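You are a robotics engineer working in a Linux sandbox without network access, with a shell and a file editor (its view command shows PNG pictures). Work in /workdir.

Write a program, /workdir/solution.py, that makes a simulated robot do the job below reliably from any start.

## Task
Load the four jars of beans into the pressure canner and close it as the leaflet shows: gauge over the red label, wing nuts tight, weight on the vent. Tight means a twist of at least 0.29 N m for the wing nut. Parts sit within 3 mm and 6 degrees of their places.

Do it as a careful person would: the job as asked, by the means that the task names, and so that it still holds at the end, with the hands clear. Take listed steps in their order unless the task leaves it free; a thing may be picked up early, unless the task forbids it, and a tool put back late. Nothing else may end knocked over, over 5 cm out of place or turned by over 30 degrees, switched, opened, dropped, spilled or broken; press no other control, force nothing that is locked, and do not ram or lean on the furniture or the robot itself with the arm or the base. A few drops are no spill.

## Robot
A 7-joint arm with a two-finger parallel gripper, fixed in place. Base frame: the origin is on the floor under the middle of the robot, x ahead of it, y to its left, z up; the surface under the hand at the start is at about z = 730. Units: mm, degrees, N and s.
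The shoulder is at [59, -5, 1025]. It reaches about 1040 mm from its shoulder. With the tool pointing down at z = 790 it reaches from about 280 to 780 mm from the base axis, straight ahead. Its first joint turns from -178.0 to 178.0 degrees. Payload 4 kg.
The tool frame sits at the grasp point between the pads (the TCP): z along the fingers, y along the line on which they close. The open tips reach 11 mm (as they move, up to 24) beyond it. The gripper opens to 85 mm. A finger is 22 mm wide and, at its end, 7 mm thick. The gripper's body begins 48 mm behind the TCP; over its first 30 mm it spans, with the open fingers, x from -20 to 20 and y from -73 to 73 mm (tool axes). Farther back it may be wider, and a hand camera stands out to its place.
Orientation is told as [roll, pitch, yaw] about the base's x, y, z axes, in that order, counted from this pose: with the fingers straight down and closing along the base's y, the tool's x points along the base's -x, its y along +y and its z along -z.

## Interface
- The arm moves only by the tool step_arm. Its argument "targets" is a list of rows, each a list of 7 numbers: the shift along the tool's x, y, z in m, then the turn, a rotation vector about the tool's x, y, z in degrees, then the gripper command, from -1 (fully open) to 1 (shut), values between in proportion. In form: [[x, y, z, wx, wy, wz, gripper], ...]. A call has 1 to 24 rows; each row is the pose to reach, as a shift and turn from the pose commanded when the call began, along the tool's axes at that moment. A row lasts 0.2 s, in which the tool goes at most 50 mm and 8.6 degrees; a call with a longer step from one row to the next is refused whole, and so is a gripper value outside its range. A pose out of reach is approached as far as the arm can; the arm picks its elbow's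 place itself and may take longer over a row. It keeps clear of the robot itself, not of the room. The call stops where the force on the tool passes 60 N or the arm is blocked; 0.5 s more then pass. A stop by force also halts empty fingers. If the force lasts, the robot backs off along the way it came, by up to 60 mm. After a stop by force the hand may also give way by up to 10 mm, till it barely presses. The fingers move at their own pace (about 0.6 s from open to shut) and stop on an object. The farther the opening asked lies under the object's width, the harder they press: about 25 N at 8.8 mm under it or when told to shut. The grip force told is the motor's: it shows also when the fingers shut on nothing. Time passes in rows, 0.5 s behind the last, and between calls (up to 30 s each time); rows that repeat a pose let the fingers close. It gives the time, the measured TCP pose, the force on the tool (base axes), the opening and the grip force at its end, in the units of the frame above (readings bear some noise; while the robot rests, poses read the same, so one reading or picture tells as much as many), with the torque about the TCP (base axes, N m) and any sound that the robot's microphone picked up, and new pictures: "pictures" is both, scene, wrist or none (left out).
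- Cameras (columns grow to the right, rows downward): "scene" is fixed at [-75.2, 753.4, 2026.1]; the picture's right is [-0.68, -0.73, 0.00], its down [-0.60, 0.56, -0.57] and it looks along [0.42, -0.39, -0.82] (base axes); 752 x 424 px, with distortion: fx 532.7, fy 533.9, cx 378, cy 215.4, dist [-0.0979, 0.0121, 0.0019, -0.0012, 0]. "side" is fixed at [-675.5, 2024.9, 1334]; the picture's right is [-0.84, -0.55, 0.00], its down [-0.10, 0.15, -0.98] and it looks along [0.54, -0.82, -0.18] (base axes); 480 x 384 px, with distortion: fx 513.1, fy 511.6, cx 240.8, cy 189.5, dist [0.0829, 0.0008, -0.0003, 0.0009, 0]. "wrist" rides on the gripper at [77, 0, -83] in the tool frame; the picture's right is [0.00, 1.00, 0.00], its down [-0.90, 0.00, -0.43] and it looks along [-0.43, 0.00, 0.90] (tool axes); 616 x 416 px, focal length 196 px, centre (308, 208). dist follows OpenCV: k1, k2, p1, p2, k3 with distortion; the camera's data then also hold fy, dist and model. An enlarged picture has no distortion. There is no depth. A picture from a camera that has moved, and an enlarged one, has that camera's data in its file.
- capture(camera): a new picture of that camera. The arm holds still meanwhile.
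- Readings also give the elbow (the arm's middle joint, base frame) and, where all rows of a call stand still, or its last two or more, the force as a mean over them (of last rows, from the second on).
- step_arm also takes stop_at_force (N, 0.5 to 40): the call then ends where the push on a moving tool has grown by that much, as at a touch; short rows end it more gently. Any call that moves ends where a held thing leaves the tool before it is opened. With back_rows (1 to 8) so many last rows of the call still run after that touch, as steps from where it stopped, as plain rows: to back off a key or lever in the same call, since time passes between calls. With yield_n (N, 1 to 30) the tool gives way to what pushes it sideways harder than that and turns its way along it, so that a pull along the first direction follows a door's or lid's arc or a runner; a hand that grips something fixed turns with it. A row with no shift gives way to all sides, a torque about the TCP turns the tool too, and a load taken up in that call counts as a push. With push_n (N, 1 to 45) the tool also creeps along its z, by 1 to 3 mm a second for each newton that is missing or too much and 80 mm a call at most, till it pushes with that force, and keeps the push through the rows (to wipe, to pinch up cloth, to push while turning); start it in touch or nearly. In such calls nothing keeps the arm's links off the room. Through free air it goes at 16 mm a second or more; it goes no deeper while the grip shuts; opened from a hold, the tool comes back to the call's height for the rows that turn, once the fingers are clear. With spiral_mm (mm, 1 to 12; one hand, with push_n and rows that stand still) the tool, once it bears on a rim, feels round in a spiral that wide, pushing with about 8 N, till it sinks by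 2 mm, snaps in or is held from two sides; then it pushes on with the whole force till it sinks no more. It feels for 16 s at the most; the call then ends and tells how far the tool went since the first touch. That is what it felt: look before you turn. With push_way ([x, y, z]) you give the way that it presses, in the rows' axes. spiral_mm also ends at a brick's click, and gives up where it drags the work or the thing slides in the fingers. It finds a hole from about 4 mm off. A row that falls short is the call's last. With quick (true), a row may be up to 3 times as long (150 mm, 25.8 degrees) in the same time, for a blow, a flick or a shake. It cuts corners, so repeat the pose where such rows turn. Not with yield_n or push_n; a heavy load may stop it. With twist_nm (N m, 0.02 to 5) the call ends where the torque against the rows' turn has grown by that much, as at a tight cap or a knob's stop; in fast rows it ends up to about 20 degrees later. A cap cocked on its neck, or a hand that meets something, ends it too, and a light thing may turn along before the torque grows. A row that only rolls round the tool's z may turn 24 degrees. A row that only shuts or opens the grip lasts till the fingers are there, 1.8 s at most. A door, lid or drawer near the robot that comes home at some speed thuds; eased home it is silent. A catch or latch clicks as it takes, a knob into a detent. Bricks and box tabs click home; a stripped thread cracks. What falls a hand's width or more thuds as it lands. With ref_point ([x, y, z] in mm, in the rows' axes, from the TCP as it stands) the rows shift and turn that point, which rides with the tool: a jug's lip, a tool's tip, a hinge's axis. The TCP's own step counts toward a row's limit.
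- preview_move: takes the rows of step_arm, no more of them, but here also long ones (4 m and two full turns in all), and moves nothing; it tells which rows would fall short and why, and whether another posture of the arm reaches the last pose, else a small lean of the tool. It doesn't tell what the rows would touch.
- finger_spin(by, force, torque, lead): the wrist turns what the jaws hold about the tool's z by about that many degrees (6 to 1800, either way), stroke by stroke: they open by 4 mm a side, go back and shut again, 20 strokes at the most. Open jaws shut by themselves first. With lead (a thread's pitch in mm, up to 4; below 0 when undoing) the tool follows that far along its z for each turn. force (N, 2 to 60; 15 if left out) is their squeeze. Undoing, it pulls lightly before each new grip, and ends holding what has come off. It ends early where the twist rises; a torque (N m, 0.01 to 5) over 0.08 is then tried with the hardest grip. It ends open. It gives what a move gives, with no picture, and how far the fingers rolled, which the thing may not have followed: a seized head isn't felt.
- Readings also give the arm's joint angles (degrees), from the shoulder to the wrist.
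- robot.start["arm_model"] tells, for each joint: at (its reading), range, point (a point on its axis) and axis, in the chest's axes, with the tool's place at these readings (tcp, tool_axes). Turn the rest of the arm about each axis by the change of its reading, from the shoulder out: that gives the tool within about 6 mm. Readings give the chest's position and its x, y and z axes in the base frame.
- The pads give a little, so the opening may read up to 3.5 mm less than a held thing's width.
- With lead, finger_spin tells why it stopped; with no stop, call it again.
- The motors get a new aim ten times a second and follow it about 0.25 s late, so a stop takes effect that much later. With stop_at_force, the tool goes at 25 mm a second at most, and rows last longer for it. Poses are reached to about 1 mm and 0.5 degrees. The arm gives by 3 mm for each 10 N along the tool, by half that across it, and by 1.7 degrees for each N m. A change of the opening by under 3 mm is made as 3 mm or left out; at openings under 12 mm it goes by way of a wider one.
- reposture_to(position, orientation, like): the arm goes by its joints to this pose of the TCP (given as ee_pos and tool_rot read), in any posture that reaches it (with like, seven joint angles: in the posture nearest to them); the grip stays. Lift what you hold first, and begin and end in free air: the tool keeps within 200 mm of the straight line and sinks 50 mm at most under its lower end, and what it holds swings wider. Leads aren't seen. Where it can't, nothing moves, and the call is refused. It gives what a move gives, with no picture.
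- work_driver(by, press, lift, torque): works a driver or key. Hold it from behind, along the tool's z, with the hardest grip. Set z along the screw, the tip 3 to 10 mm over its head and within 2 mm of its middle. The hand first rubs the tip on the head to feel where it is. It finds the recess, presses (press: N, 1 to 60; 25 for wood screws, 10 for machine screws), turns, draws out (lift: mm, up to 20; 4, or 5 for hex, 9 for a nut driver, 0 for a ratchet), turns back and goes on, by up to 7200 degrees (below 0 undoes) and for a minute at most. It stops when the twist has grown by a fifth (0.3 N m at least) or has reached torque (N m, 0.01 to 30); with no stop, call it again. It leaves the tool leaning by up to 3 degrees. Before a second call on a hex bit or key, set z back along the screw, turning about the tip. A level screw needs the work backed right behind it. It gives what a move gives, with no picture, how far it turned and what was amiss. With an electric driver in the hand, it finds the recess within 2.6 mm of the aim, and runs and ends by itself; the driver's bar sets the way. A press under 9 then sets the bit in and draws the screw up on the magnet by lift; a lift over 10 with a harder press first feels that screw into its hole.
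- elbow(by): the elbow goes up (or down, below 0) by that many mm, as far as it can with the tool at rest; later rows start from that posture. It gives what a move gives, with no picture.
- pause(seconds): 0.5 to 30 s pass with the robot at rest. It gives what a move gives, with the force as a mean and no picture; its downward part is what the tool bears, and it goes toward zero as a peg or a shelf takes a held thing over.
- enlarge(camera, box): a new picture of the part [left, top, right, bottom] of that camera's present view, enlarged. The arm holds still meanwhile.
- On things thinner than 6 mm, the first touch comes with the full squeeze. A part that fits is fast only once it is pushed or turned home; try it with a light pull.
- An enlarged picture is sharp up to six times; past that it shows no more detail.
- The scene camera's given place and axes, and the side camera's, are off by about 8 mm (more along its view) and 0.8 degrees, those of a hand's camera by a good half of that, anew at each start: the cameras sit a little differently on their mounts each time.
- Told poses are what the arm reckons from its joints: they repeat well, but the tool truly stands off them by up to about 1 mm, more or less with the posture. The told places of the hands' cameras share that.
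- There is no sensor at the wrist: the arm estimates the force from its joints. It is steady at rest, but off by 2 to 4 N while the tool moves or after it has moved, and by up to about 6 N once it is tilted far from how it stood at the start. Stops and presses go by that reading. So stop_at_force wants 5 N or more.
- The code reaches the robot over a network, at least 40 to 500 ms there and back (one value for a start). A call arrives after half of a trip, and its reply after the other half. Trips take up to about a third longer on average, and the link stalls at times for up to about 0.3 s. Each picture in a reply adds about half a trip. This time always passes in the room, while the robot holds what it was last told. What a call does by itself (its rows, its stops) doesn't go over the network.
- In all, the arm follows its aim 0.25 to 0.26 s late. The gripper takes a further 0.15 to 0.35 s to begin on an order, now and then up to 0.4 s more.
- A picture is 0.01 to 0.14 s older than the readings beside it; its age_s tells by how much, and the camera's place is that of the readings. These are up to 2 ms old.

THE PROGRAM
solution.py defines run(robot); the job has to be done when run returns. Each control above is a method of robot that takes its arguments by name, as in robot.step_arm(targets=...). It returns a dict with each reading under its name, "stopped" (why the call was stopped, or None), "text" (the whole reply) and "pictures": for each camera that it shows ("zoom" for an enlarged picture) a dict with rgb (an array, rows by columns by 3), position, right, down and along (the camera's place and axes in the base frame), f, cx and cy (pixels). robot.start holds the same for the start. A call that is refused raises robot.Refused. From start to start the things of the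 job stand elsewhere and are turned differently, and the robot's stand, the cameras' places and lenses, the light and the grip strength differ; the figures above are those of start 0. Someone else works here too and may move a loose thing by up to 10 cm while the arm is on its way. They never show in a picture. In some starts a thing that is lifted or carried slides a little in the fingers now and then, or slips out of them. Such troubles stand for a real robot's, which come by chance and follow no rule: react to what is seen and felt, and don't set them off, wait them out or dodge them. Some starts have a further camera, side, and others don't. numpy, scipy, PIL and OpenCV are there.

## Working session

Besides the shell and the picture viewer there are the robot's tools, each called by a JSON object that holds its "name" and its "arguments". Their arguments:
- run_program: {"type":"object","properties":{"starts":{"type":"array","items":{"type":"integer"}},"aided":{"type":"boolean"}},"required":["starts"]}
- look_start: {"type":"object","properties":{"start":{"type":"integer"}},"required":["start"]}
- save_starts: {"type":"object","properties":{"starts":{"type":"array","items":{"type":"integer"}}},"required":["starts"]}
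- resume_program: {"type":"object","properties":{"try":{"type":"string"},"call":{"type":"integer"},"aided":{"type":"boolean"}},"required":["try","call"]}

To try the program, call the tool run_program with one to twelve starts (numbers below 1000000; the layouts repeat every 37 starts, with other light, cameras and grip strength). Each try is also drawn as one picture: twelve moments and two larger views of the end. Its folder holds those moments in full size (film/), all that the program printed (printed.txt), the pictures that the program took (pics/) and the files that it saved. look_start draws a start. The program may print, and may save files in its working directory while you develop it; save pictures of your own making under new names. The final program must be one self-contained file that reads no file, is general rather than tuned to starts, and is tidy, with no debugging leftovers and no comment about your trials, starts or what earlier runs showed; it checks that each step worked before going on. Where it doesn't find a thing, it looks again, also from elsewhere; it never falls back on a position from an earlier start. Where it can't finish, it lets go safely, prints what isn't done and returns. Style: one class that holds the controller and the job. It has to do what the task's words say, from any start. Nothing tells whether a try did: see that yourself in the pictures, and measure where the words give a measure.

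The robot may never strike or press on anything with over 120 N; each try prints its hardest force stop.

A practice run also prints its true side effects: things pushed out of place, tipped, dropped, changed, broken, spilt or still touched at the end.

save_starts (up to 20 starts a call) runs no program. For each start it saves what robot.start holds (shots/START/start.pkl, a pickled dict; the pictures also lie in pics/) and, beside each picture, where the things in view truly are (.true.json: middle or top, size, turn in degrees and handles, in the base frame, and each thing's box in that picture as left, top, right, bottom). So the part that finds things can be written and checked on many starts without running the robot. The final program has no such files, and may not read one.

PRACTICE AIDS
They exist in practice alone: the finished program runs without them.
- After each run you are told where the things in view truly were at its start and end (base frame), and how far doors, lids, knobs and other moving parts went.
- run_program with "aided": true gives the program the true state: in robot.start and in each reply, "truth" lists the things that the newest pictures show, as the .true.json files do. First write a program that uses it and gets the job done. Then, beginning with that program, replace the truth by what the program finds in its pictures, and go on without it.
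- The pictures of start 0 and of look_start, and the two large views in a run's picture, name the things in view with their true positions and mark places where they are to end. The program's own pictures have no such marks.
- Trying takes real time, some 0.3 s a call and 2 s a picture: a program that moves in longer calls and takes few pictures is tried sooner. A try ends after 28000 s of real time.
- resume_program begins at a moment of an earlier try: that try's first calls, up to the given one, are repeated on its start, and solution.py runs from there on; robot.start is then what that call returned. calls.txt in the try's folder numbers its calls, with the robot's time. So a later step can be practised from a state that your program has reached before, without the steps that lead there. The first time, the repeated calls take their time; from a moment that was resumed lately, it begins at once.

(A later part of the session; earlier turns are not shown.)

```bash
cd /workdir && ls && cat mk.sh && wc -l src/*.py && cat src/a_head.py src/b_models.py
```

```text
base.py
exp.py
fit.py
mk.sh
mkres.py
mont.py
pics
rep.py
runs
shots
solution.py
src
start0
sub.py
tmp
cd /workdir; cat src/a_head.py src/b_models.py src/b2_things.py src/c_arm.py src/d_sight.py src/e_job.py src/${1:-dev_run}.py > solution.py; python3 -c "import solution" && wc -l solution.py
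   74 src/a_head.py
  121 src/b2_things.py
  124 src/b_models.py
  189 src/c_arm.py
  173 src/d_sight.py
   51 src/dev_collect.py
   11 src/dev_hand.py
   57 src/dev_run.py
   86 src/dev_tmp.py
  471 src/e_job.py
 1357 total
"""Load four jars into the pressure canner and close it as the leaflet shows.

Poses are 4x4 matrices in mm. A thing's frame sits at the middle of its underside. The hand's
frame sits at the TCP, with z back along the fingers and x toward the hand camera.
"""
import functools
import itertools
from types import SimpleNamespace

import cv2
import numpy as np
from scipy.spatial.transform import Rotation

UP = np.array([0., 0., 1.])
EYE = np.eye(4)
UPPER_ARM, FOREARM, HAND_LENGTH = 420.8, 314.4, 309.5
MAX_REACH, MAX_BEND, MAX_TWIST = 726., 112., 155.
CAMERA_PLACE = (77., 0., 83.)
TABLE_HEIGHT = 730.


def wrap(angle, period=360.):
    return (angle + period / 2) % period - period / 2


def toward(angle):
    """Level unit vectors at these bearings."""
    angle = np.radians(angle)
    return np.stack([np.cos(angle), np.sin(angle), np.zeros_like(angle)], -1)


def bearing(vector):
    return np.degrees(np.arctan2(vector[..., 1], vector[..., 0]))


def pose(at=(0, 0, 0), yaw=0., lean=(0, 0, 0)):
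    """A pose turned about the vertical by yaw and then by the rotation vector lean."""
    frame = np.eye(4)
    frame[:3, :3] = (cv2.Rodrigues(np.radians(np.array(lean, float)))[0]
                     @ cv2.Rodrigues(np.radians(yaw) * UP)[0])
    frame[:3, 3] = at
    return frame


def split(frame):
    """The inverse of pose: place, yaw and lean."""
    axis = np.cross(UP, frame[:3, 2])
    size = np.linalg.norm(axis)
    lean = axis / max(size, 1e-9) * np.degrees(np.arctan2(size, frame[2, 2]))
    return frame[:3, 3].copy(), bearing((pose(lean=-lean) @ frame)[:3, 0]), lean


def gap(first, second):
    """The shift and the rotation vector from one pose to another, along the first one's axes."""
    step = np.linalg.inv(first) @ second
    return step[:3, 3], Rotation.from_matrix(step[:3, :3]).as_rotvec(degrees=True)


def alike(first, second, shift, turn):
    return bool(np.all(np.linalg.norm(gap(first, second), axis=1) <= [shift, turn]))


def raised(frame, height):
    return pose(height * UP) @ frame


def apply(frame, points):
    return np.asarray(points) @ frame[:3, :3].T + frame[:3, 3]


def apart(first, second):
    """The level distance between two poses."""
    return np.hypot(*(first[:2, 3] - second[:2, 3]))


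def solid(bottom, top, radius=0., out=0., at=0., length=0., width=0., wall=np.inf):
    """An upright prism, out from the axis at the bearing at: a box with round corners, or a tube."""
    return SimpleNamespace(frame=pose(out * toward(at), at), bottom=bottom, top=top, radius=radius,
                           half=np.array([length, width]) / 2, wall=wall)


def clearance(solids, points, from_above=False):
    """How far points lie outside of all these solids; from above, what they overhang counts as inside."""
    least = np.inf
    for part in solids:
        local = (points - part.frame[:3, 3]) @ part.frame[:3, :3]
        beside = np.abs(local[..., :2]) - part.half
        beside = (np.linalg.norm(np.maximum(beside, 0), axis=-1)
                  + np.minimum(beside.max(-1), 0) - part.radius)
        sides = [beside, -beside - part.wall, local[..., 2] - part.top, part.bottom - local[..., 2]]
        least = np.minimum(least, np.max(sides[:3] if from_above else sides, axis=0))
    return least


def edge_rows(places, first, second, soft=False):
    """Edge points. Each row holds a place, the normals of the two faces that meet there, and
    whether the edge is soft, which is to say that it shows only as part of the outline."""
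    places, first, second = np.broadcast_arrays(places, first, second)
    return np.hstack([places, first, second, np.full((len(places), 1), soft)])


def put(frame, edges):
    """Edge points carried into a frame."""
    turn = frame[:3, :3].T
    return np.hstack([apply(frame, edges[:, :3]), edges[:, 3:6] @ turn, edges[:, 6:9] @ turn, edges[:, 9:]])


def circle(radius, height, count):
    return radius * toward((np.arange(count) + .5) * 360 / count) + height * UP


def ring(radius, height, count, middle=(0, 0, 0)):
    """Edge points of a level circle."""
    return edge_rows(middle + circle(radius, height, count), circle(1, 0, count), UP)


def stations(start, end, spacing):
    """Points spread along a line."""
    count = max(1, int(np.linalg.norm(np.subtract(end, start)) / spacing))
    return np.linspace(start, end, 2 * count + 1)[1::2]


def outline(part, height, spacing):
    """Edge points around a box."""
    corners = np.array([(1, -1, 0), (1, 1, 0), (-1, 1, 0), (-1, -1, 0)]) * [*part.half, 0] + height * UP
    return put(part.frame, np.vstack([
        edge_rows(stations(corners[side], corners[(side + 1) % 4], spacing), toward(90. * side), UP)
        for side in range(4)]))


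def contour(profile):
    """The corners of a line of (x, z) pairs that runs anticlockwise, and the normals of its stretches."""
    corners = np.insert(np.array(profile, float), 1, 0, axis=1)
    normals = np.cross(np.diff(corners, axis=0), [0, 1, 0])
    return corners, -normals / np.linalg.norm(normals, axis=1)[:, None]


def lathe(profile, spacing, count=36):
    """Soft edge points of a round body with this profile of (radius, height) pairs, from the bottom up."""
    corners, normals = contour(profile)
    left, right = (apply(pose(yaw=side * 180 / count), normals) for side in (1, -1))
    edges = [edge_rows(corners[1:-1], normals[:-1], normals[1:], True)]
    edges += [edge_rows(stations(start, end, spacing), *faces, True)
              for start, end, *faces in zip(corners, corners[1:], left, right)
              if np.linalg.norm(end - start) > spacing]
    return np.vstack([put(pose(yaw=yaw), np.vstack(edges)) for yaw in np.arange(count) * 360 / count])


def slab(profile, thickness, spacing):
    """Soft edge points of an upright plate with this profile of (x, z) pairs."""
    corners, normals = contour(profile)
    half = np.array([0, thickness / 2, 0])
    edges = [edge_rows(stations(corner - .8 * half, corner + .8 * half, spacing / 2), *faces, True)
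             for corner, *faces in zip(corners[1:], normals, normals[1:])]
    edges += [edge_rows(stations(start, end, spacing) + side, normal, side, True)
              for start, end, normal in zip(corners, corners[1:], normals) for side in (half, -half)]
    return np.vstack(edges)


@functools.lru_cache
def hand_blocks(opening):
    """Point lattices that fill the parts of the hand. The first seven show in its own camera."""
    half = opening / 2
    tip = -finger_tip(opening)
    knuckle = max(half + 31, 64)
    finger = [((-11, 11, half, half + 7.5, tip), (-11, 11, half, half + 13, tip + 36)),
              ((-12, 12, half, half + 10, tip + 33), (-14, 14, half, half + 31, tip + 48)),
              ((-14, 14, half, half + 31, tip + 48), (-20, 20, 5, knuckle, 62))]
    blocks = [np.multiply(block, [1, 1, side, side, 1]) for block in finger for side in (1, -1)]
    blocks += [((-25, 25, -35, 35, 50), (-30, 38, -45, 45, 85)),
               ((-20, 20, -64, 64, 62), (-20, 20, -66, 66, 96)),
               ((-34, 34, -34, 34, 100), (-36, 36, -36, 36, 230)),
               ((-53, -33, -18, 18, 84), (-53, -33, -18, 18, 122)),
               ((62, 96, -15, 15, 81), (40, 96, -15, 15, 120)),
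               ((30, 73, -46, 46, 139), (30, 73, -46, 46, 166))]
    lattices = []
    for low, high in blocks:
        lattices.append(np.array([(x, y, z) for back, front, left, right, z in np.linspace(low, high, 4)
                                  for x in np.linspace(back, front, 3) for y in np.linspace(left, right, 4)]))
    return lattices


def finger_tip(opening):
    """How far the finger tips reach beyond the TCP."""
    return np.sqrt(57.15 ** 2 - (opening / 2 - 4.9) ** 2) - 32


def edge_tensor(shades):
    """Per pixel: the colour gradient at twice its angle (two parts) and its energy."""
    across, down = (cv2.Sobel(shades, cv2.CV_32F, dx, 1 - dx, scale=1 / 8) for dx in (1, 0))
    return np.dstack([(across ** 2 - down ** 2).sum(2), (2 * across * down).sum(2),
                      (across ** 2 + down ** 2).sum(2)])


def sample(image, pixels, way=cv2.INTER_LINEAR):
    """An image's values at a table of pixel places."""
    return cv2.remap(image, pixels.astype(np.float32), None, way, borderMode=cv2.BORDER_REPLICATE)
```

```bash
cd /workdir && cat src/b2_things.py src/c_arm.py
```

```text
STUDS = (0., 120., 240.)
STUD_CIRCLE = 133.
VENT = 62.3


def holds(width, step, first=0, cost=0.):
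    return [SimpleNamespace(yaw=yaw % 360, width=width, cost=cost) for yaw in range(first, first + 360, step)]


def model(solids, edges, **facts):
    """A kind of thing.

    solids, edges: its shape. circles: (radius, height) of the round edges by which it is spotted,
    in steps of cell mm. turns: the turn after which it looks the same, 0 if it is round.
    middle, extent: the height and radius of the space that a close picture of it shows.
    face, tint: points on top, and the range of the log ratios red/green and green/blue there.
    count: how many there are. seat_turns: the step between the turns at which it fits its seat.
    grip: the height at which the pads bear, and how far the TCP is behind that place.
    holds: the ways that the hand may face, each with the width between the pads and a cost.
    guide: how far over its seat it meets what guides it there. post: what it is put onto.
    fixed: whether it is a detail of the canner.
    """
    edges = np.vstack(edges)
    bare = (edges[:, 9] > 0) | (clearance(solids, edges[:, :3] + .8 * (edges[:, 3:6] + edges[:, 6:9])) > 0)
    facts = {"tint": ((-.15, -.15), (.15, .15)), "count": 1, "seat_turns": 15, "post": None, "fixed": False, **facts}
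    return SimpleNamespace(solids=solids, edges=edges[bare], top=max(part.top for part in solids),
                           wide=facts["extent"] > 100, **facts)


def pot_model():
    """The first stud lies along x, the red label opposite it."""
    lugs = [solid(130, 143.6, out=129, at=at, length=34.5, width=26.2) for at in STUDS]
    studs = [solid(143, 167, 4, STUD_CIRCLE, at) for at in STUDS]
    handles = [solid(94, 106, out=124, at=at, length=28, width=56) for at in (90, 270)]
    edges = [ring(112, 144, 100), ring(104, 144, 100)]
    edges += [outline(lug, lug.top, 3) for lug in lugs] + [outline(handle, handle.top, 4) for handle in handles]
    return model([solid(0, 144, 112, wall=8), *lugs, *studs, *handles], edges, circles=[(112, 144), (104, 144)],
                 cell=3., turns=360, middle=140, extent=175, face=circle(108, 144, 40))


def lid_model():
    """The vent lies along x, the gauge opposite it."""
    bar = solid(52, 64.3, length=18, width=96)
    bosses = [solid(6, 14.3, 13.7, STUD_CIRCLE, at) for at in STUDS]
    necks = [solid(6, 14, out=120, at=at, length=24, width=23) for at in STUDS]
    fittings = [solid(14, 26, 70), solid(20, 54.6, 5, VENT), solid(33, 77, out=68, at=180, length=24, width=44)]
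    edges = [ring(111.5, 14, 90), ring(100, 14.4, 48), outline(bar, bar.top, 4)]
    edges += [ring(*size, 20, boss.frame[:3, 3]) for boss in bosses for size in ((13.85, 14.2), (4.7, 15))]
    return model([solid(0, 14, 111.5), bar, *bosses, *necks, *fittings], edges, circles=[(111.5, 14), (100, 14.4)],
                 cell=3., turns=360, middle=20, extent=175, face=circle(106, 14, 40),
                 holds=holds(19.6, 180, 90), grip=(58, 5), seat_turns=360, guide=23)


def rack_model():
    """One of its four rings lies along x."""
    dots = [apply(pose(yaw=45.), [13.83 * x, 13.83 * y, 0]) for x in range(-6, 7) for y in range(-6, 7)]
    edges = [ring(100.2, 7, 120)] + [ring(2.8, 7, 4, dot) for dot in dots if 20 < np.hypot(*dot[:2]) < 88]
    return model([solid(0, 7, 100), solid(0, 100, 4), solid(100, 122, 11)], edges, circles=[(100, 7)],
                 cell=3., turns=90, middle=20, extent=130, face=circle(95, 7, 40),
                 holds=holds(21.6, 15), grip=(111, 7), seat_turns=90, guide=138)


def jar_model():
    edges = [lathe([(0, 0), (25.6, 0), (29.2, 3.6), (29.2, 80)], 5), ring(29.2, 77.4, 48), ring(27.2, 89.3, 48),
             ring(27.2, 103.5, 48), ring(21.4, 103.3, 24)]
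    return model([solid(2, 82, 28.8), solid(82, 103.2, 26.9)], edges,
                 circles=[(27.3, 103.5)], cell=1.5, turns=0, middle=95, extent=55, face=circle(14, 103, 20),
                 tint=((0, .42), (.32, .9)), count=4, holds=holds(57.2, 15), grip=(88, 8), guide=31)


def nut_model():
    """Its wings lie along x."""
    wings = [solid(bottom, top, out=out, at=at, length=length, width=6) for at in (0, 180)
             for bottom, top, out, length in ((6, 18.5, 15, 8), (10, 21, 20.5, 5))]
    wing = slab([(11.7, 4.9), (19, 4.9), (23.6, 10.3), (23.7, 23.2), (7.5, 17.2)], 7.45, 2)
    hub = lathe([(0, 0), (11.8, 0), (11.8, 17.4), (0, 17.4)], 3)
    return model([solid(0, 17.3, 11.4), *wings], [hub, ring(4.25, 18, 20), wing, put(pose(yaw=180.), wing)],
                 circles=[(11.7, 17), (4.25, 18)], cell=1.2, turns=180, middle=15, extent=45, face=circle(8, 18, 20),
                 count=3, grip=(9.5, 17.5), guide=6, post="stud",
                 holds=holds(24., 180) + holds(24., 180, 20, 2.) + holds(24., 180, -20, 2.) + holds(47.5, 180, 90, 8.))


def weight_model():
    body = lathe([(0, 0), (16, 0), (16, 25), (15.45, 26.4), (14.1, 27), (10.9, 27), (10.9, 37.4), (10.15, 39.15),
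                  (8.4, 39.9), (0, 39.9)], 3)
    return model([solid(0, 25, 15.5), solid(25, 38, 10.5)], [body, ring(10.9, 27.2, 24), ring(15.85, 25.4, 24)],
                 circles=[(16, 24), (11, 38)], cell=1.2, turns=0, middle=25, extent=45, face=circle(6, 40, 20),
                 tint=((.25, -.2), (1.6, .25)), holds=holds(31.2, 15), grip=(15, 16), guide=19.6, post="vent")


def ear_model():
    """An ear of the lid, with the stud that stands through it. Heights count from the lid's underside."""
    return model([solid(7, 14, 13.5, wall=8.2), solid(0, 28, 4)], [ring(13.85, 14.2, 40), ring(4.7, 15, 20)],
                 circles=[(13.85, 14.2), (4.7, 15)], cell=.8, turns=0, middle=20, extent=24, fixed=True)


def stud_model():
    return model([solid(0, 27.5, 3.6)], [ring(3, 29, 20), lathe([(3.95, 16), (3.95, 28), (3, 29)], 1.5)],
                 middle=22, extent=20, fixed=True)


def vent_model():
    flats = [put(pose(yaw=yaw), edge_rows(stations((7, -3.5, 32), (7, 3.5, 32), 1.7), toward(0.), UP))
             for yaw in np.arange(30., 360, 60)]
    return model([solid(0, 52.5, 3.6)], [ring(2.5, 54.6, 16), ring(4, 53, 24), lathe([(4, 33), (4, 53)], 2), *flats],
                 middle=45, extent=20, fixed=True)


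MODELS = dict(pot=pot_model(), lid=lid_model(), rack=rack_model(), jar=jar_model(), nut=nut_model(),
              weight=weight_model(), ear=ear_model(), stud=stud_model(), vent=vent_model())
PARTS = ("lid", "rack", "jar", "nut", "weight")
LABEL = np.array([112.5 * toward(at) + height * UP for at in np.arange(166., 195, 4) for height in (55, 70, 85)])
FAINT_EDGE = 1e-3
SURE = .5
GAPE = 18.
FORK_OPENING, FORK_HEIGHT, FORK_LAG, FORK_END = 28., 9.5, 38., -112.
SEARCH = ((0, 0), (0, 0), (.7, 0), (.7, 180), (.7, 90), (0, 0), (.7, 270), (1.4, 0), (1.4, 180), (1.2, 45), (0, 0),
          (1.2, 135), (1.2, 225), (1.2, 315))
ON_TABLE = (30., 30., 0., 0., 0., 10.)


class Canner:
    """The arm's controller, its sight and the job."""

    def __init__(self, robot):
        self.robot = robot
        self.reading = {}
        self.things = []
        self.held, self.grasp = None, EYE
        self.offsets = []
        self.note(robot.start)
        self.opening = self.reading["width"]
        chest = np.array(self.reading["chest position"])
        self.shoulder = chest + np.array([*robot.start["arm_model"]["point"][0][:2], 0.])
        self.mount = np.linalg.inv(self.hand) @ self.told_camera(robot.start["pictures"]["wrist"])
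        self.mount[:3, 3] = CAMERA_PLACE
        self.mount_error = EYE
        self.table = TABLE_HEIGHT
        self.white = self.wood = np.zeros(2)

    # ------------------------------------------------------------------ arm

    def note(self, reply):
        """Keep the readings of a reply; tell whether the call ran to its end."""
        self.reading.update(reply)
        self.hand = pose(self.reading["ee_pos"] + np.median(self.offsets[-9:] or [np.zeros(3)], 0), 180.)
        self.hand[:3, :3] = Rotation.from_euler(
            "xyz", self.reading["tool_rot"], degrees=True).as_matrix() @ self.hand[:3, :3]
        if self.held:
            self.held.frame = self.hand @ np.linalg.inv(self.grasp)
        return not reply["stopped"]

    def azimuth(self, frame):
        return bearing(frame[..., :3, 3] - self.shoulder)

    def posture(self, hand):
        """Reach, wrist bend and wrist twist of the arm at these hand poses, with the elbow up."""
        wrist = hand[..., :3, 3] + HAND_LENGTH * hand[..., :3, 2] - self.shoulder
        reach = np.linalg.norm(wrist, axis=-1)
        fold = (FOREARM ** 2 + reach ** 2 - UPPER_ARM ** 2) / (2 * FOREARM * reach)
        slope = (np.arcsin(wrist[..., 2] / reach) - np.arccos(np.clip(fold, -1, 1)))[..., None]
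        forearm = toward(bearing(wrist)) * np.cos(slope) + UP * np.sin(slope)
        forearm = np.einsum("...i,...ij->...j", forearm, hand[..., :3, :3])
        return reach, np.degrees(np.arccos(np.clip(-forearm[..., 2], -1, 1))), -bearing(forearm)

    def within_reach(self, hand, point):
        """This hand pose, leant toward the robot about a point as far as the arm needs it."""
        axis = toward(bearing(point - self.shoulder) - 90)
        for angle in np.arange(0, 60, .5):
            leant = pose(point, lean=angle * axis) @ pose(-point) @ hand
            reach, bend, _ = self.posture(leant)
            if reach <= MAX_REACH and bend <= MAX_BEND:
                break
        return leant

    def follow(self, path, **guard):
        """Run through these hand poses; tell whether nothing stopped the arm."""
        grip = float(np.clip(1 - 2 * self.opening / 85, -1, 1))
        for first in range(0, len(path), 22):
            rows = []
            for hand in path[first:first + 22]:
                shift, turn = gap(self.hand, hand)
                rows.append([*map(float, np.r_[shift / 1000, turn] * [1, -1, -1, 1, -1, -1]), grip])
            if not self.note(self.robot.step_arm(targets=rows, pictures="none", **guard)):
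                return False
        return True

    def pivot(self):
        """The frame that is kept on course, as the hand sees it: that of a held thing, else its own."""
        return np.linalg.inv(self.grasp) if self.held else EYE

    def move(self, goal, stride=45., **guard):
        """Glide to a hand pose; tell whether nothing stopped the arm."""
        ends, pivot = [self.hand, goal], self.pivot()
        (start, yaw, lean), (end, end_yaw, end_lean) = (split(hand @ pivot) for hand in ends)
        sides = [self.azimuth(hand) + wrap(split(hand)[1] - self.azimuth(hand)) for hand in ends]
        turn = sides[1] - sides[0] + wrap(end_yaw - yaw - sides[1] + sides[0])
        first, last = (np.array([np.hypot(*p[:2]), bearing(p), p[2]])
                       for p in (start - self.shoulder, end - self.shoulder))
        count = 1
        while True:
            path = []
            for part in np.arange(1, count + 1) / count:
                part -= .1 * np.sin(2 * np.pi * part)
                radius, azimuth, height = first + part * (last - first)
                point = self.shoulder + radius * toward(azimuth) + height * UP
                frame = pose(point, yaw + part * turn, lean + part * (end_lean - lean))
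                path.append(self.within_reach(frame @ np.linalg.inv(pivot), point))
            steps = np.linalg.norm([gap(*pair) for pair in zip([self.hand] + path, path)], axis=2)
            haste = max((steps / [stride, 7.5]).max(), abs(turn) / 7.5 / count)
            if haste <= 1 or count > 100:
                return self.follow(path, **guard)
            count = int(count * haste) + 1

    def headroom(self):
        """The height at which the pivot passes over everything on the table."""
        tops = [thing.frame[2, 3] + MODELS[thing.kind].top for thing in self.things if thing is not self.held]
        return max([self.table + MODELS["pot"].top, *tops]) + 45

    def travel(self, goal):
        """Go to a hand pose by a way that passes over everything on the table."""
        ends, pivot = [self.hand, goal], self.pivot()
        way = []
        if apart(self.hand @ pivot, goal @ pivot) > 15 or np.linalg.norm(gap(*ends)[1]) > 12:
            tops = [raised(hand, max(0., self.headroom() - (hand @ pivot)[2, 3])) for hand in ends]
            inner = []
            for hand in tops:
                radius = np.hypot(*((hand @ pivot)[:2, 3] - self.shoulder[:2]))
                shift = (np.clip(radius, 400, 520) - radius) * toward(self.azimuth(hand @ pivot))
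                inner.append(pose(shift) @ hand)
            swing = np.linalg.norm(gap(*tops)[1]) > 40
            way = [tops[0], *(inner if swing else []), tops[1]]
        for hand in way + [goal]:
            if hand is not goal and any(alike(hand, other, 8, 3) for other in (self.hand, goal)):
                continue
            if not self.move(hand):
                raise RuntimeError("the arm was stopped on its way: " + self.reading["stopped"])

    def set_opening(self, width):
        """Drive the fingers to this opening and give the opening that they reach."""
        self.opening = width
        grip = float(np.clip(1 - 2 * width / 85, -1, 1))
        self.note(self.robot.step_arm(targets=[[0, 0, 0, 0, 0, 0, grip]] * 2, pictures="none"))
        return self.reading["width"]

    def straighten(self, hand):
        """Go to a hand pose in free air, with the elbow brought straight up."""
        reach, bend, twist = self.posture(hand)
        like = [float(angle) for angle in (self.azimuth(hand), 15, 0, 85, 0, bend, twist)]
        turn = Rotation.from_matrix((hand @ pose(yaw=180.))[:3, :3]).as_euler("xyz", degrees=True)
        try:
            self.note(self.robot.reposture_to(
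                position=hand[:3, 3].tolist(), orientation=turn.tolist(), like=like))
        except self.robot.Refused:
            self.travel(hand)

    # --------------------------------------------------------------- camera

    @staticmethod
    def told_camera(picture):
        camera = pose(picture["position"])
        axes = np.array([picture[axis] for axis in ("right", "down", "along")]).T
        camera[:3, :3] = Rotation.from_matrix(axes).as_matrix()
        return camera

    def snap(self, point=None, radius=None):
        """A picture of the hand camera: all that it sees, or enlarged around a point.

        The camera's told place stands a little off the arm's readings; these are made to agree with it.
        """
        if point is None:
            picture = self.robot.capture(camera="wrist")["pictures"]["wrist"]
        else:
            whole = self.robot.start["pictures"]["wrist"]
            size = np.array(whole["rgb"].shape[1::-1])
            seen = apply(np.linalg.inv(self.hand @ self.mount @ self.mount_error), point)
            depth = max(seen[2], 1.)
            half = size / 2 * np.clip(2 * whole["f"] * radius / depth / size[1], 1 / 6, .98)
            middle = np.clip([whole["cx"], whole["cy"]] + whole["f"] * seen[:2] / depth, half, size - half)
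            box = [int(round(edge)) for edge in (*(middle - half), *(middle + half))]
            picture = self.robot.enlarge(camera="wrist", box=box)["pictures"]["zoom"]
        view = self.make_view(picture, self.reading["width"])
        self.offsets.append(view.hand[:3, 3] - self.reading["ee_pos"])
        self.hand = view.hand
        return view

    def make_view(self, picture, opening):
        camera = self.told_camera(picture)
        shades = cv2.GaussianBlur(np.log(picture["rgb"].astype(np.float32) + 25), (0, 0), .8)
        view = SimpleNamespace(rgb=picture["rgb"], shades=shades, tensor=edge_tensor(shades), camera=camera,
                               focal=picture["f"], centre=np.array([picture["cx"], picture["cy"]]) - .5,
                               hand=camera @ np.linalg.inv(self.mount), clear=np.zeros(shades.shape[:2], np.uint8))
        view.clear[3:-3, 3:-3] = 1
        for block in hand_blocks(opening)[:7]:
            corners = self.project(view, apply(view.hand, block)).astype(np.int32)
            cv2.fillConvexPoly(view.clear, cv2.convexHull(corners), 0)
        return view

    def viewpoint(self, point, distance, side, slant, lift=0.):
        """The hand pose that shows a point from this distance, lift degrees over the picture's middle.

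        The camera stands at the bearing side from the point, counted from straight away from the
        robot, and its line of sight to the point slants from the vertical.
        """
        sight = apply(self.mount, distance * np.array([0, -np.sin(np.radians(lift)), np.cos(np.radians(lift))]))
        own_slant = np.degrees(np.arctan2(*(self.mount[[0, 2], 3] - sight[[0, 2]])))
        hand = (pose(point, bearing(point - self.shoulder) + side)
                @ pose(lean=(0, slant - own_slant, 0)) @ pose(-sight))
        return self.within_reach(hand, point)
```

```bash
cd /workdir && cat src/d_sight.py
```

```text
    # ---------------------------------------------------------------- sight

    def project(self, view, points, mount_error=None):
        camera = view.camera @ (self.mount_error if mount_error is None else mount_error)
        seen = (points - camera[:3, 3]) @ camera[:3, :3]
        return view.centre + view.focal * seen[..., :2] / np.maximum(seen[..., 2:], 1.)

    @staticmethod
    def scale(view, kind, frame):
        """Pixels for each mm at a thing."""
        return view.focal / max(apply(np.linalg.inv(view.camera) @ frame, MODELS[kind].middle * UP)[2], 30.)

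    def profiles(self, view, edges, frame, reach):
        """The picture along the normals of model edges, up to reach pixels to either side."""
        pixels = self.project(view, apply(frame, edges[:, :3]))
        along = self.project(view, apply(frame, edges[:, :3] + .1 * np.cross(edges[:, 3:6], edges[:, 6:9]))) - pixels
        normals = along[:, ::-1] * [1, -1] / (np.linalg.norm(along, axis=1)[:, None] + 1e-9)
        offsets = np.linspace(-reach, reach, 2 * int(np.clip(2 * reach, 3, 16)) + 1)
        tensor = sample(view.tensor, pixels[:, None] + offsets[:, None] * normals[:, None], cv2.INTER_CUBIC)
        across, down = normals.T[..., None]
        aligned = tensor[..., 0] * (across ** 2 - down ** 2) + tensor[..., 1] * 2 * across * down
        clear = sample(view.clear, pixels[None], cv2.INTER_NEAREST)[0] > 0
        agreement = aligned.mean(1) / (np.abs(tensor[..., 2]).mean(1) + FAINT_EDGE * min(1, 1.5 / reach))
        return SimpleNamespace(pixels=pixels, normals=normals, offsets=offsets, clear=clear,
                               strength=np.sqrt(np.maximum(aligned, 0)), agreement=agreement * clear)

    @staticmethod
    def facing(kind, view, frame):
        """The model's sharp edges, and those of its soft ones that lie on its outline."""
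        edges = MODELS[kind].edges
        rays = apply(np.linalg.inv(frame), view.camera[:3, 3]) - edges[:, :3]
        return edges[(edges[:, 9] == 0) | ((rays * edges[:, 3:6]).sum(1) * (rays * edges[:, 6:9]).sum(1) < 0)]

    def visible(self, kind, view, frame):
        """The model's edges that neither the thing itself nor a thing of another kind hides."""
        edges = self.facing(kind, view, frame)
        places = apply(frame, edges[:, :3])
        rays = view.camera[:3, 3] - places
        rays /= np.linalg.norm(rays, axis=1)[:, None]
        points = places[:, None] + np.r_[2:12:2, 12:170:6][:, None] * rays[:, None]
        screens = [(kind, frame)] + [
            (thing.kind, thing.frame) for thing in self.things
            if thing.kind != kind and not (MODELS[kind].fixed and thing.seated)
            and apart(thing.frame, frame) < MODELS[kind].extent + MODELS[thing.kind].extent]
        shown = np.ones(len(edges), bool)
        for other, place in screens:
            shown[shown] = clearance(MODELS[other].solids, apply(np.linalg.inv(place), points[shown])).min(1) > -.2
        return edges[shown]

    def match(self, view, edges, frame, reach):
        """For model edges with a picture edge nearby: their places, that edge's pixels and its normals."""
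        seen = self.profiles(view, edges, frame, reach + 1)
        before, here, after = seen.strength[:, :-2], seen.strength[:, 1:-1], seen.strength[:, 2:]
        offsets = seen.offsets[1:-1]
        peaks = np.sqrt(here) * (here >= before) * (here > after) * (here ** 2 > FAINT_EDGE / 2)
        best = np.arange(len(edges)), np.argmax(peaks * np.exp(-.5 * (offsets / reach) ** 2), axis=1)
        found = seen.clear & (peaks[best] > 0)
        between = (before - after)[best] / np.minimum((before - 2 * here + after)[best], -1e-9) / 2
        shifts = offsets[best[1]] + between * (offsets[1] - offsets[0])
        return edges[found, :3], (seen.pixels + shifts[:, None] * seen.normals)[found], seen.normals[found]

    def fit(self, kind, views, frame, slack=ON_TABLE, pivot=None, mount_slack=(0.,) * 6, spread=4.):
        """Lay a model's edges on those in the pictures, starting within spread mm of them.

        slack tells how far the thing may shift and turn along the pivot's axes, and mount_slack
        the same for the camera on its mount.
        """
        slack = np.r_[slack, mount_slack]
        free, prior = np.eye(12)[slack > 0], np.diag(slack[slack > 0] ** -2.)
        pivot = frame if pivot is None else pivot
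        within, mount_error = np.linalg.inv(pivot) @ frame, self.mount_error

        def moved(change):
            change = change @ free
            return (pivot @ pose(change[:3], lean=change[3:6]) @ within,
                    mount_error @ pose(change[6:9], lean=change[9:]))

        def misses(change):
            thing, camera = moved(change)
            return np.concatenate([
                ((self.project(view, apply(thing, points), camera) - pixels) * normals).sum(1) * 3 / reach
                for view, reach, (points, pixels, normals) in zip(views, reaches, matches)])

        change = np.zeros(len(free))
        shown = [self.visible(kind, view, frame) for view in views]
        if min(map(len, shown)) < 8:
            return frame
        for width in np.geomspace(spread, .4, 7):
            reaches = [max(1.5, width * self.scale(view, kind, frame)) for view in views]
            matches = [self.match(view, edges, frame, reach) for view, edges, reach in zip(views, shown, reaches)]
            miss = misses(change)
            slopes = np.array([misses(change + .01 * axis) - miss for axis in np.eye(len(free))]).T / .01
            step = np.zeros(len(free))
            for _ in range(6):
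                weighed = slopes.T / (1 + (miss + slopes @ step) ** 2) * min(1, 40 * len(views) / (len(miss) + 1))
                step = -np.linalg.solve(weighed @ slopes + prior, weighed @ miss + prior @ change)
            change = change + step
            frame, self.mount_error = moved(change)
        return frame

    def support(self, kind, view, frame):
        """How well a picture bears out a thing at this pose, from 0 to 1."""
        reach = max(1.5, .5 * self.scale(view, kind, frame))
        edges = self.visible(kind, view, frame)
        if len(edges) < 8:
            return 0.
        seen = self.profiles(view, edges, frame, reach)
        return seen.agreement.sum() / max(seen.clear.sum(), .25 * len(self.facing(kind, view, frame)))

    def spots(self, kind, view, frame, span, count):
        """The poses, up to span from this one, where the picture best shows the model's circles."""
        shape = MODELS[kind]
        cell = max(shape.cell, .7 / self.scale(view, kind, frame))
        steps = np.arange(-(span + shape.circles[0][0]) // cell - 3, (span + shape.circles[0][0]) // cell + 5) * cell
        x, y = np.meshgrid(steps, steps)
        blurred = cv2.GaussianBlur(view.shades, (0, 0), max(.3, .5 * cell * self.scale(view, kind, frame)))
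        score = 0
        for radius, height in shape.circles:
            pixels = self.project(view, apply(frame, np.dstack([x, y, np.full_like(x, height)])))
            tensor = edge_tensor(sample(blurred, pixels))
            weight = sample(view.clear, pixels, cv2.INTER_NEAREST) / (tensor[..., 2] + FAINT_EDGE)
            near = np.arange(-(radius // cell) - 2, radius // cell + 3)
            near = near + 1j * near[:, None]
            band = np.exp(-.5 * ((np.abs(near) - radius / cell) / .6) ** 2)
            kernel = band / band.sum() * np.exp(2j * np.angle(near))
            for index, part in enumerate((kernel.real, kernel.imag)):
                score = score + cv2.filter2D(tensor[..., index] * weight, -1, part, borderType=cv2.BORDER_CONSTANT)
        score[np.hypot(x, y) > span] = 0
        found = []
        for _ in range(count):
            best = np.unravel_index(score.argmax(), score.shape)
            if score[best] > .15 * len(shape.circles):
                found.append(frame @ pose((x[best], y[best], 0)))
            score[np.hypot(x - x[best], y - y[best]) < shape.circles[0][0] / 2] = 0
        return found

    def best_turn(self, kind, view, frame):
        """The pose turned about its axis so that the model's edges agree best with the picture."""
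        shape = MODELS[kind]
        reach = max(1.5, (1.5 if kind == "rack" else shape.cell) * self.scale(view, kind, frame))
        step = 5 if kind == "nut" else 1.5
        turns = [frame @ pose(yaw=yaw) for yaw in np.arange(-shape.turns / 2, shape.turns / 2 + 1, step)]
        return max(turns, key=lambda turn: self.profiles(
            view, self.facing(kind, view, turn), turn, reach).agreement.mean())

    def sightings(self, kind, view, frame, span, count=3, depth=0.):
        """Likely poses of a thing within span mm of this one and depth mm of its level, the best first."""
        found = []
        for height in np.arange(-depth, depth + 1, 7):
            for spot in self.spots(kind, view, raised(frame, height), span, count):
                spot = self.fit(kind, [view], self.best_turn(kind, view, spot), (30, 30, depth, 0, 0, 10),
                                spread=1.5 * MODELS[kind].cell)
                found.append((self.support(kind, view, spot), spot))
        return sorted(found, key=lambda sighting: -sighting[0])

    def tints(self, view, points):
        """The log ratios red/green and green/blue at those of the points that are in view."""
        pixels = self.project(view, points)[None]
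        rgb = np.log(sample(view.rgb, pixels)[0] + 5.)[sample(view.clear, pixels, cv2.INTER_NEAREST)[0] > 0]
        return rgb[:, :2] - rgb[:, 1:] - self.white

    def share(self, view, points, low, high):
        """The share of these points that show a tint in this range."""
        tints = self.tints(view, points)
        return ((tints > low) & (tints < high)).all(1).sum() / max(len(tints), len(points) / 3)

    def looks_right(self, kind, view, frame):
        """Whether what is seen there has the thing's colour and stands on the table."""
        shape = MODELS[kind]
        around = apply(frame, circle(.8 * shape.extent, 0, 24))
        return (self.share(view, apply(frame, shape.face), *shape.tint) > .5
                and self.share(view, around, self.wood - .2, self.wood + .2) > .2)
```

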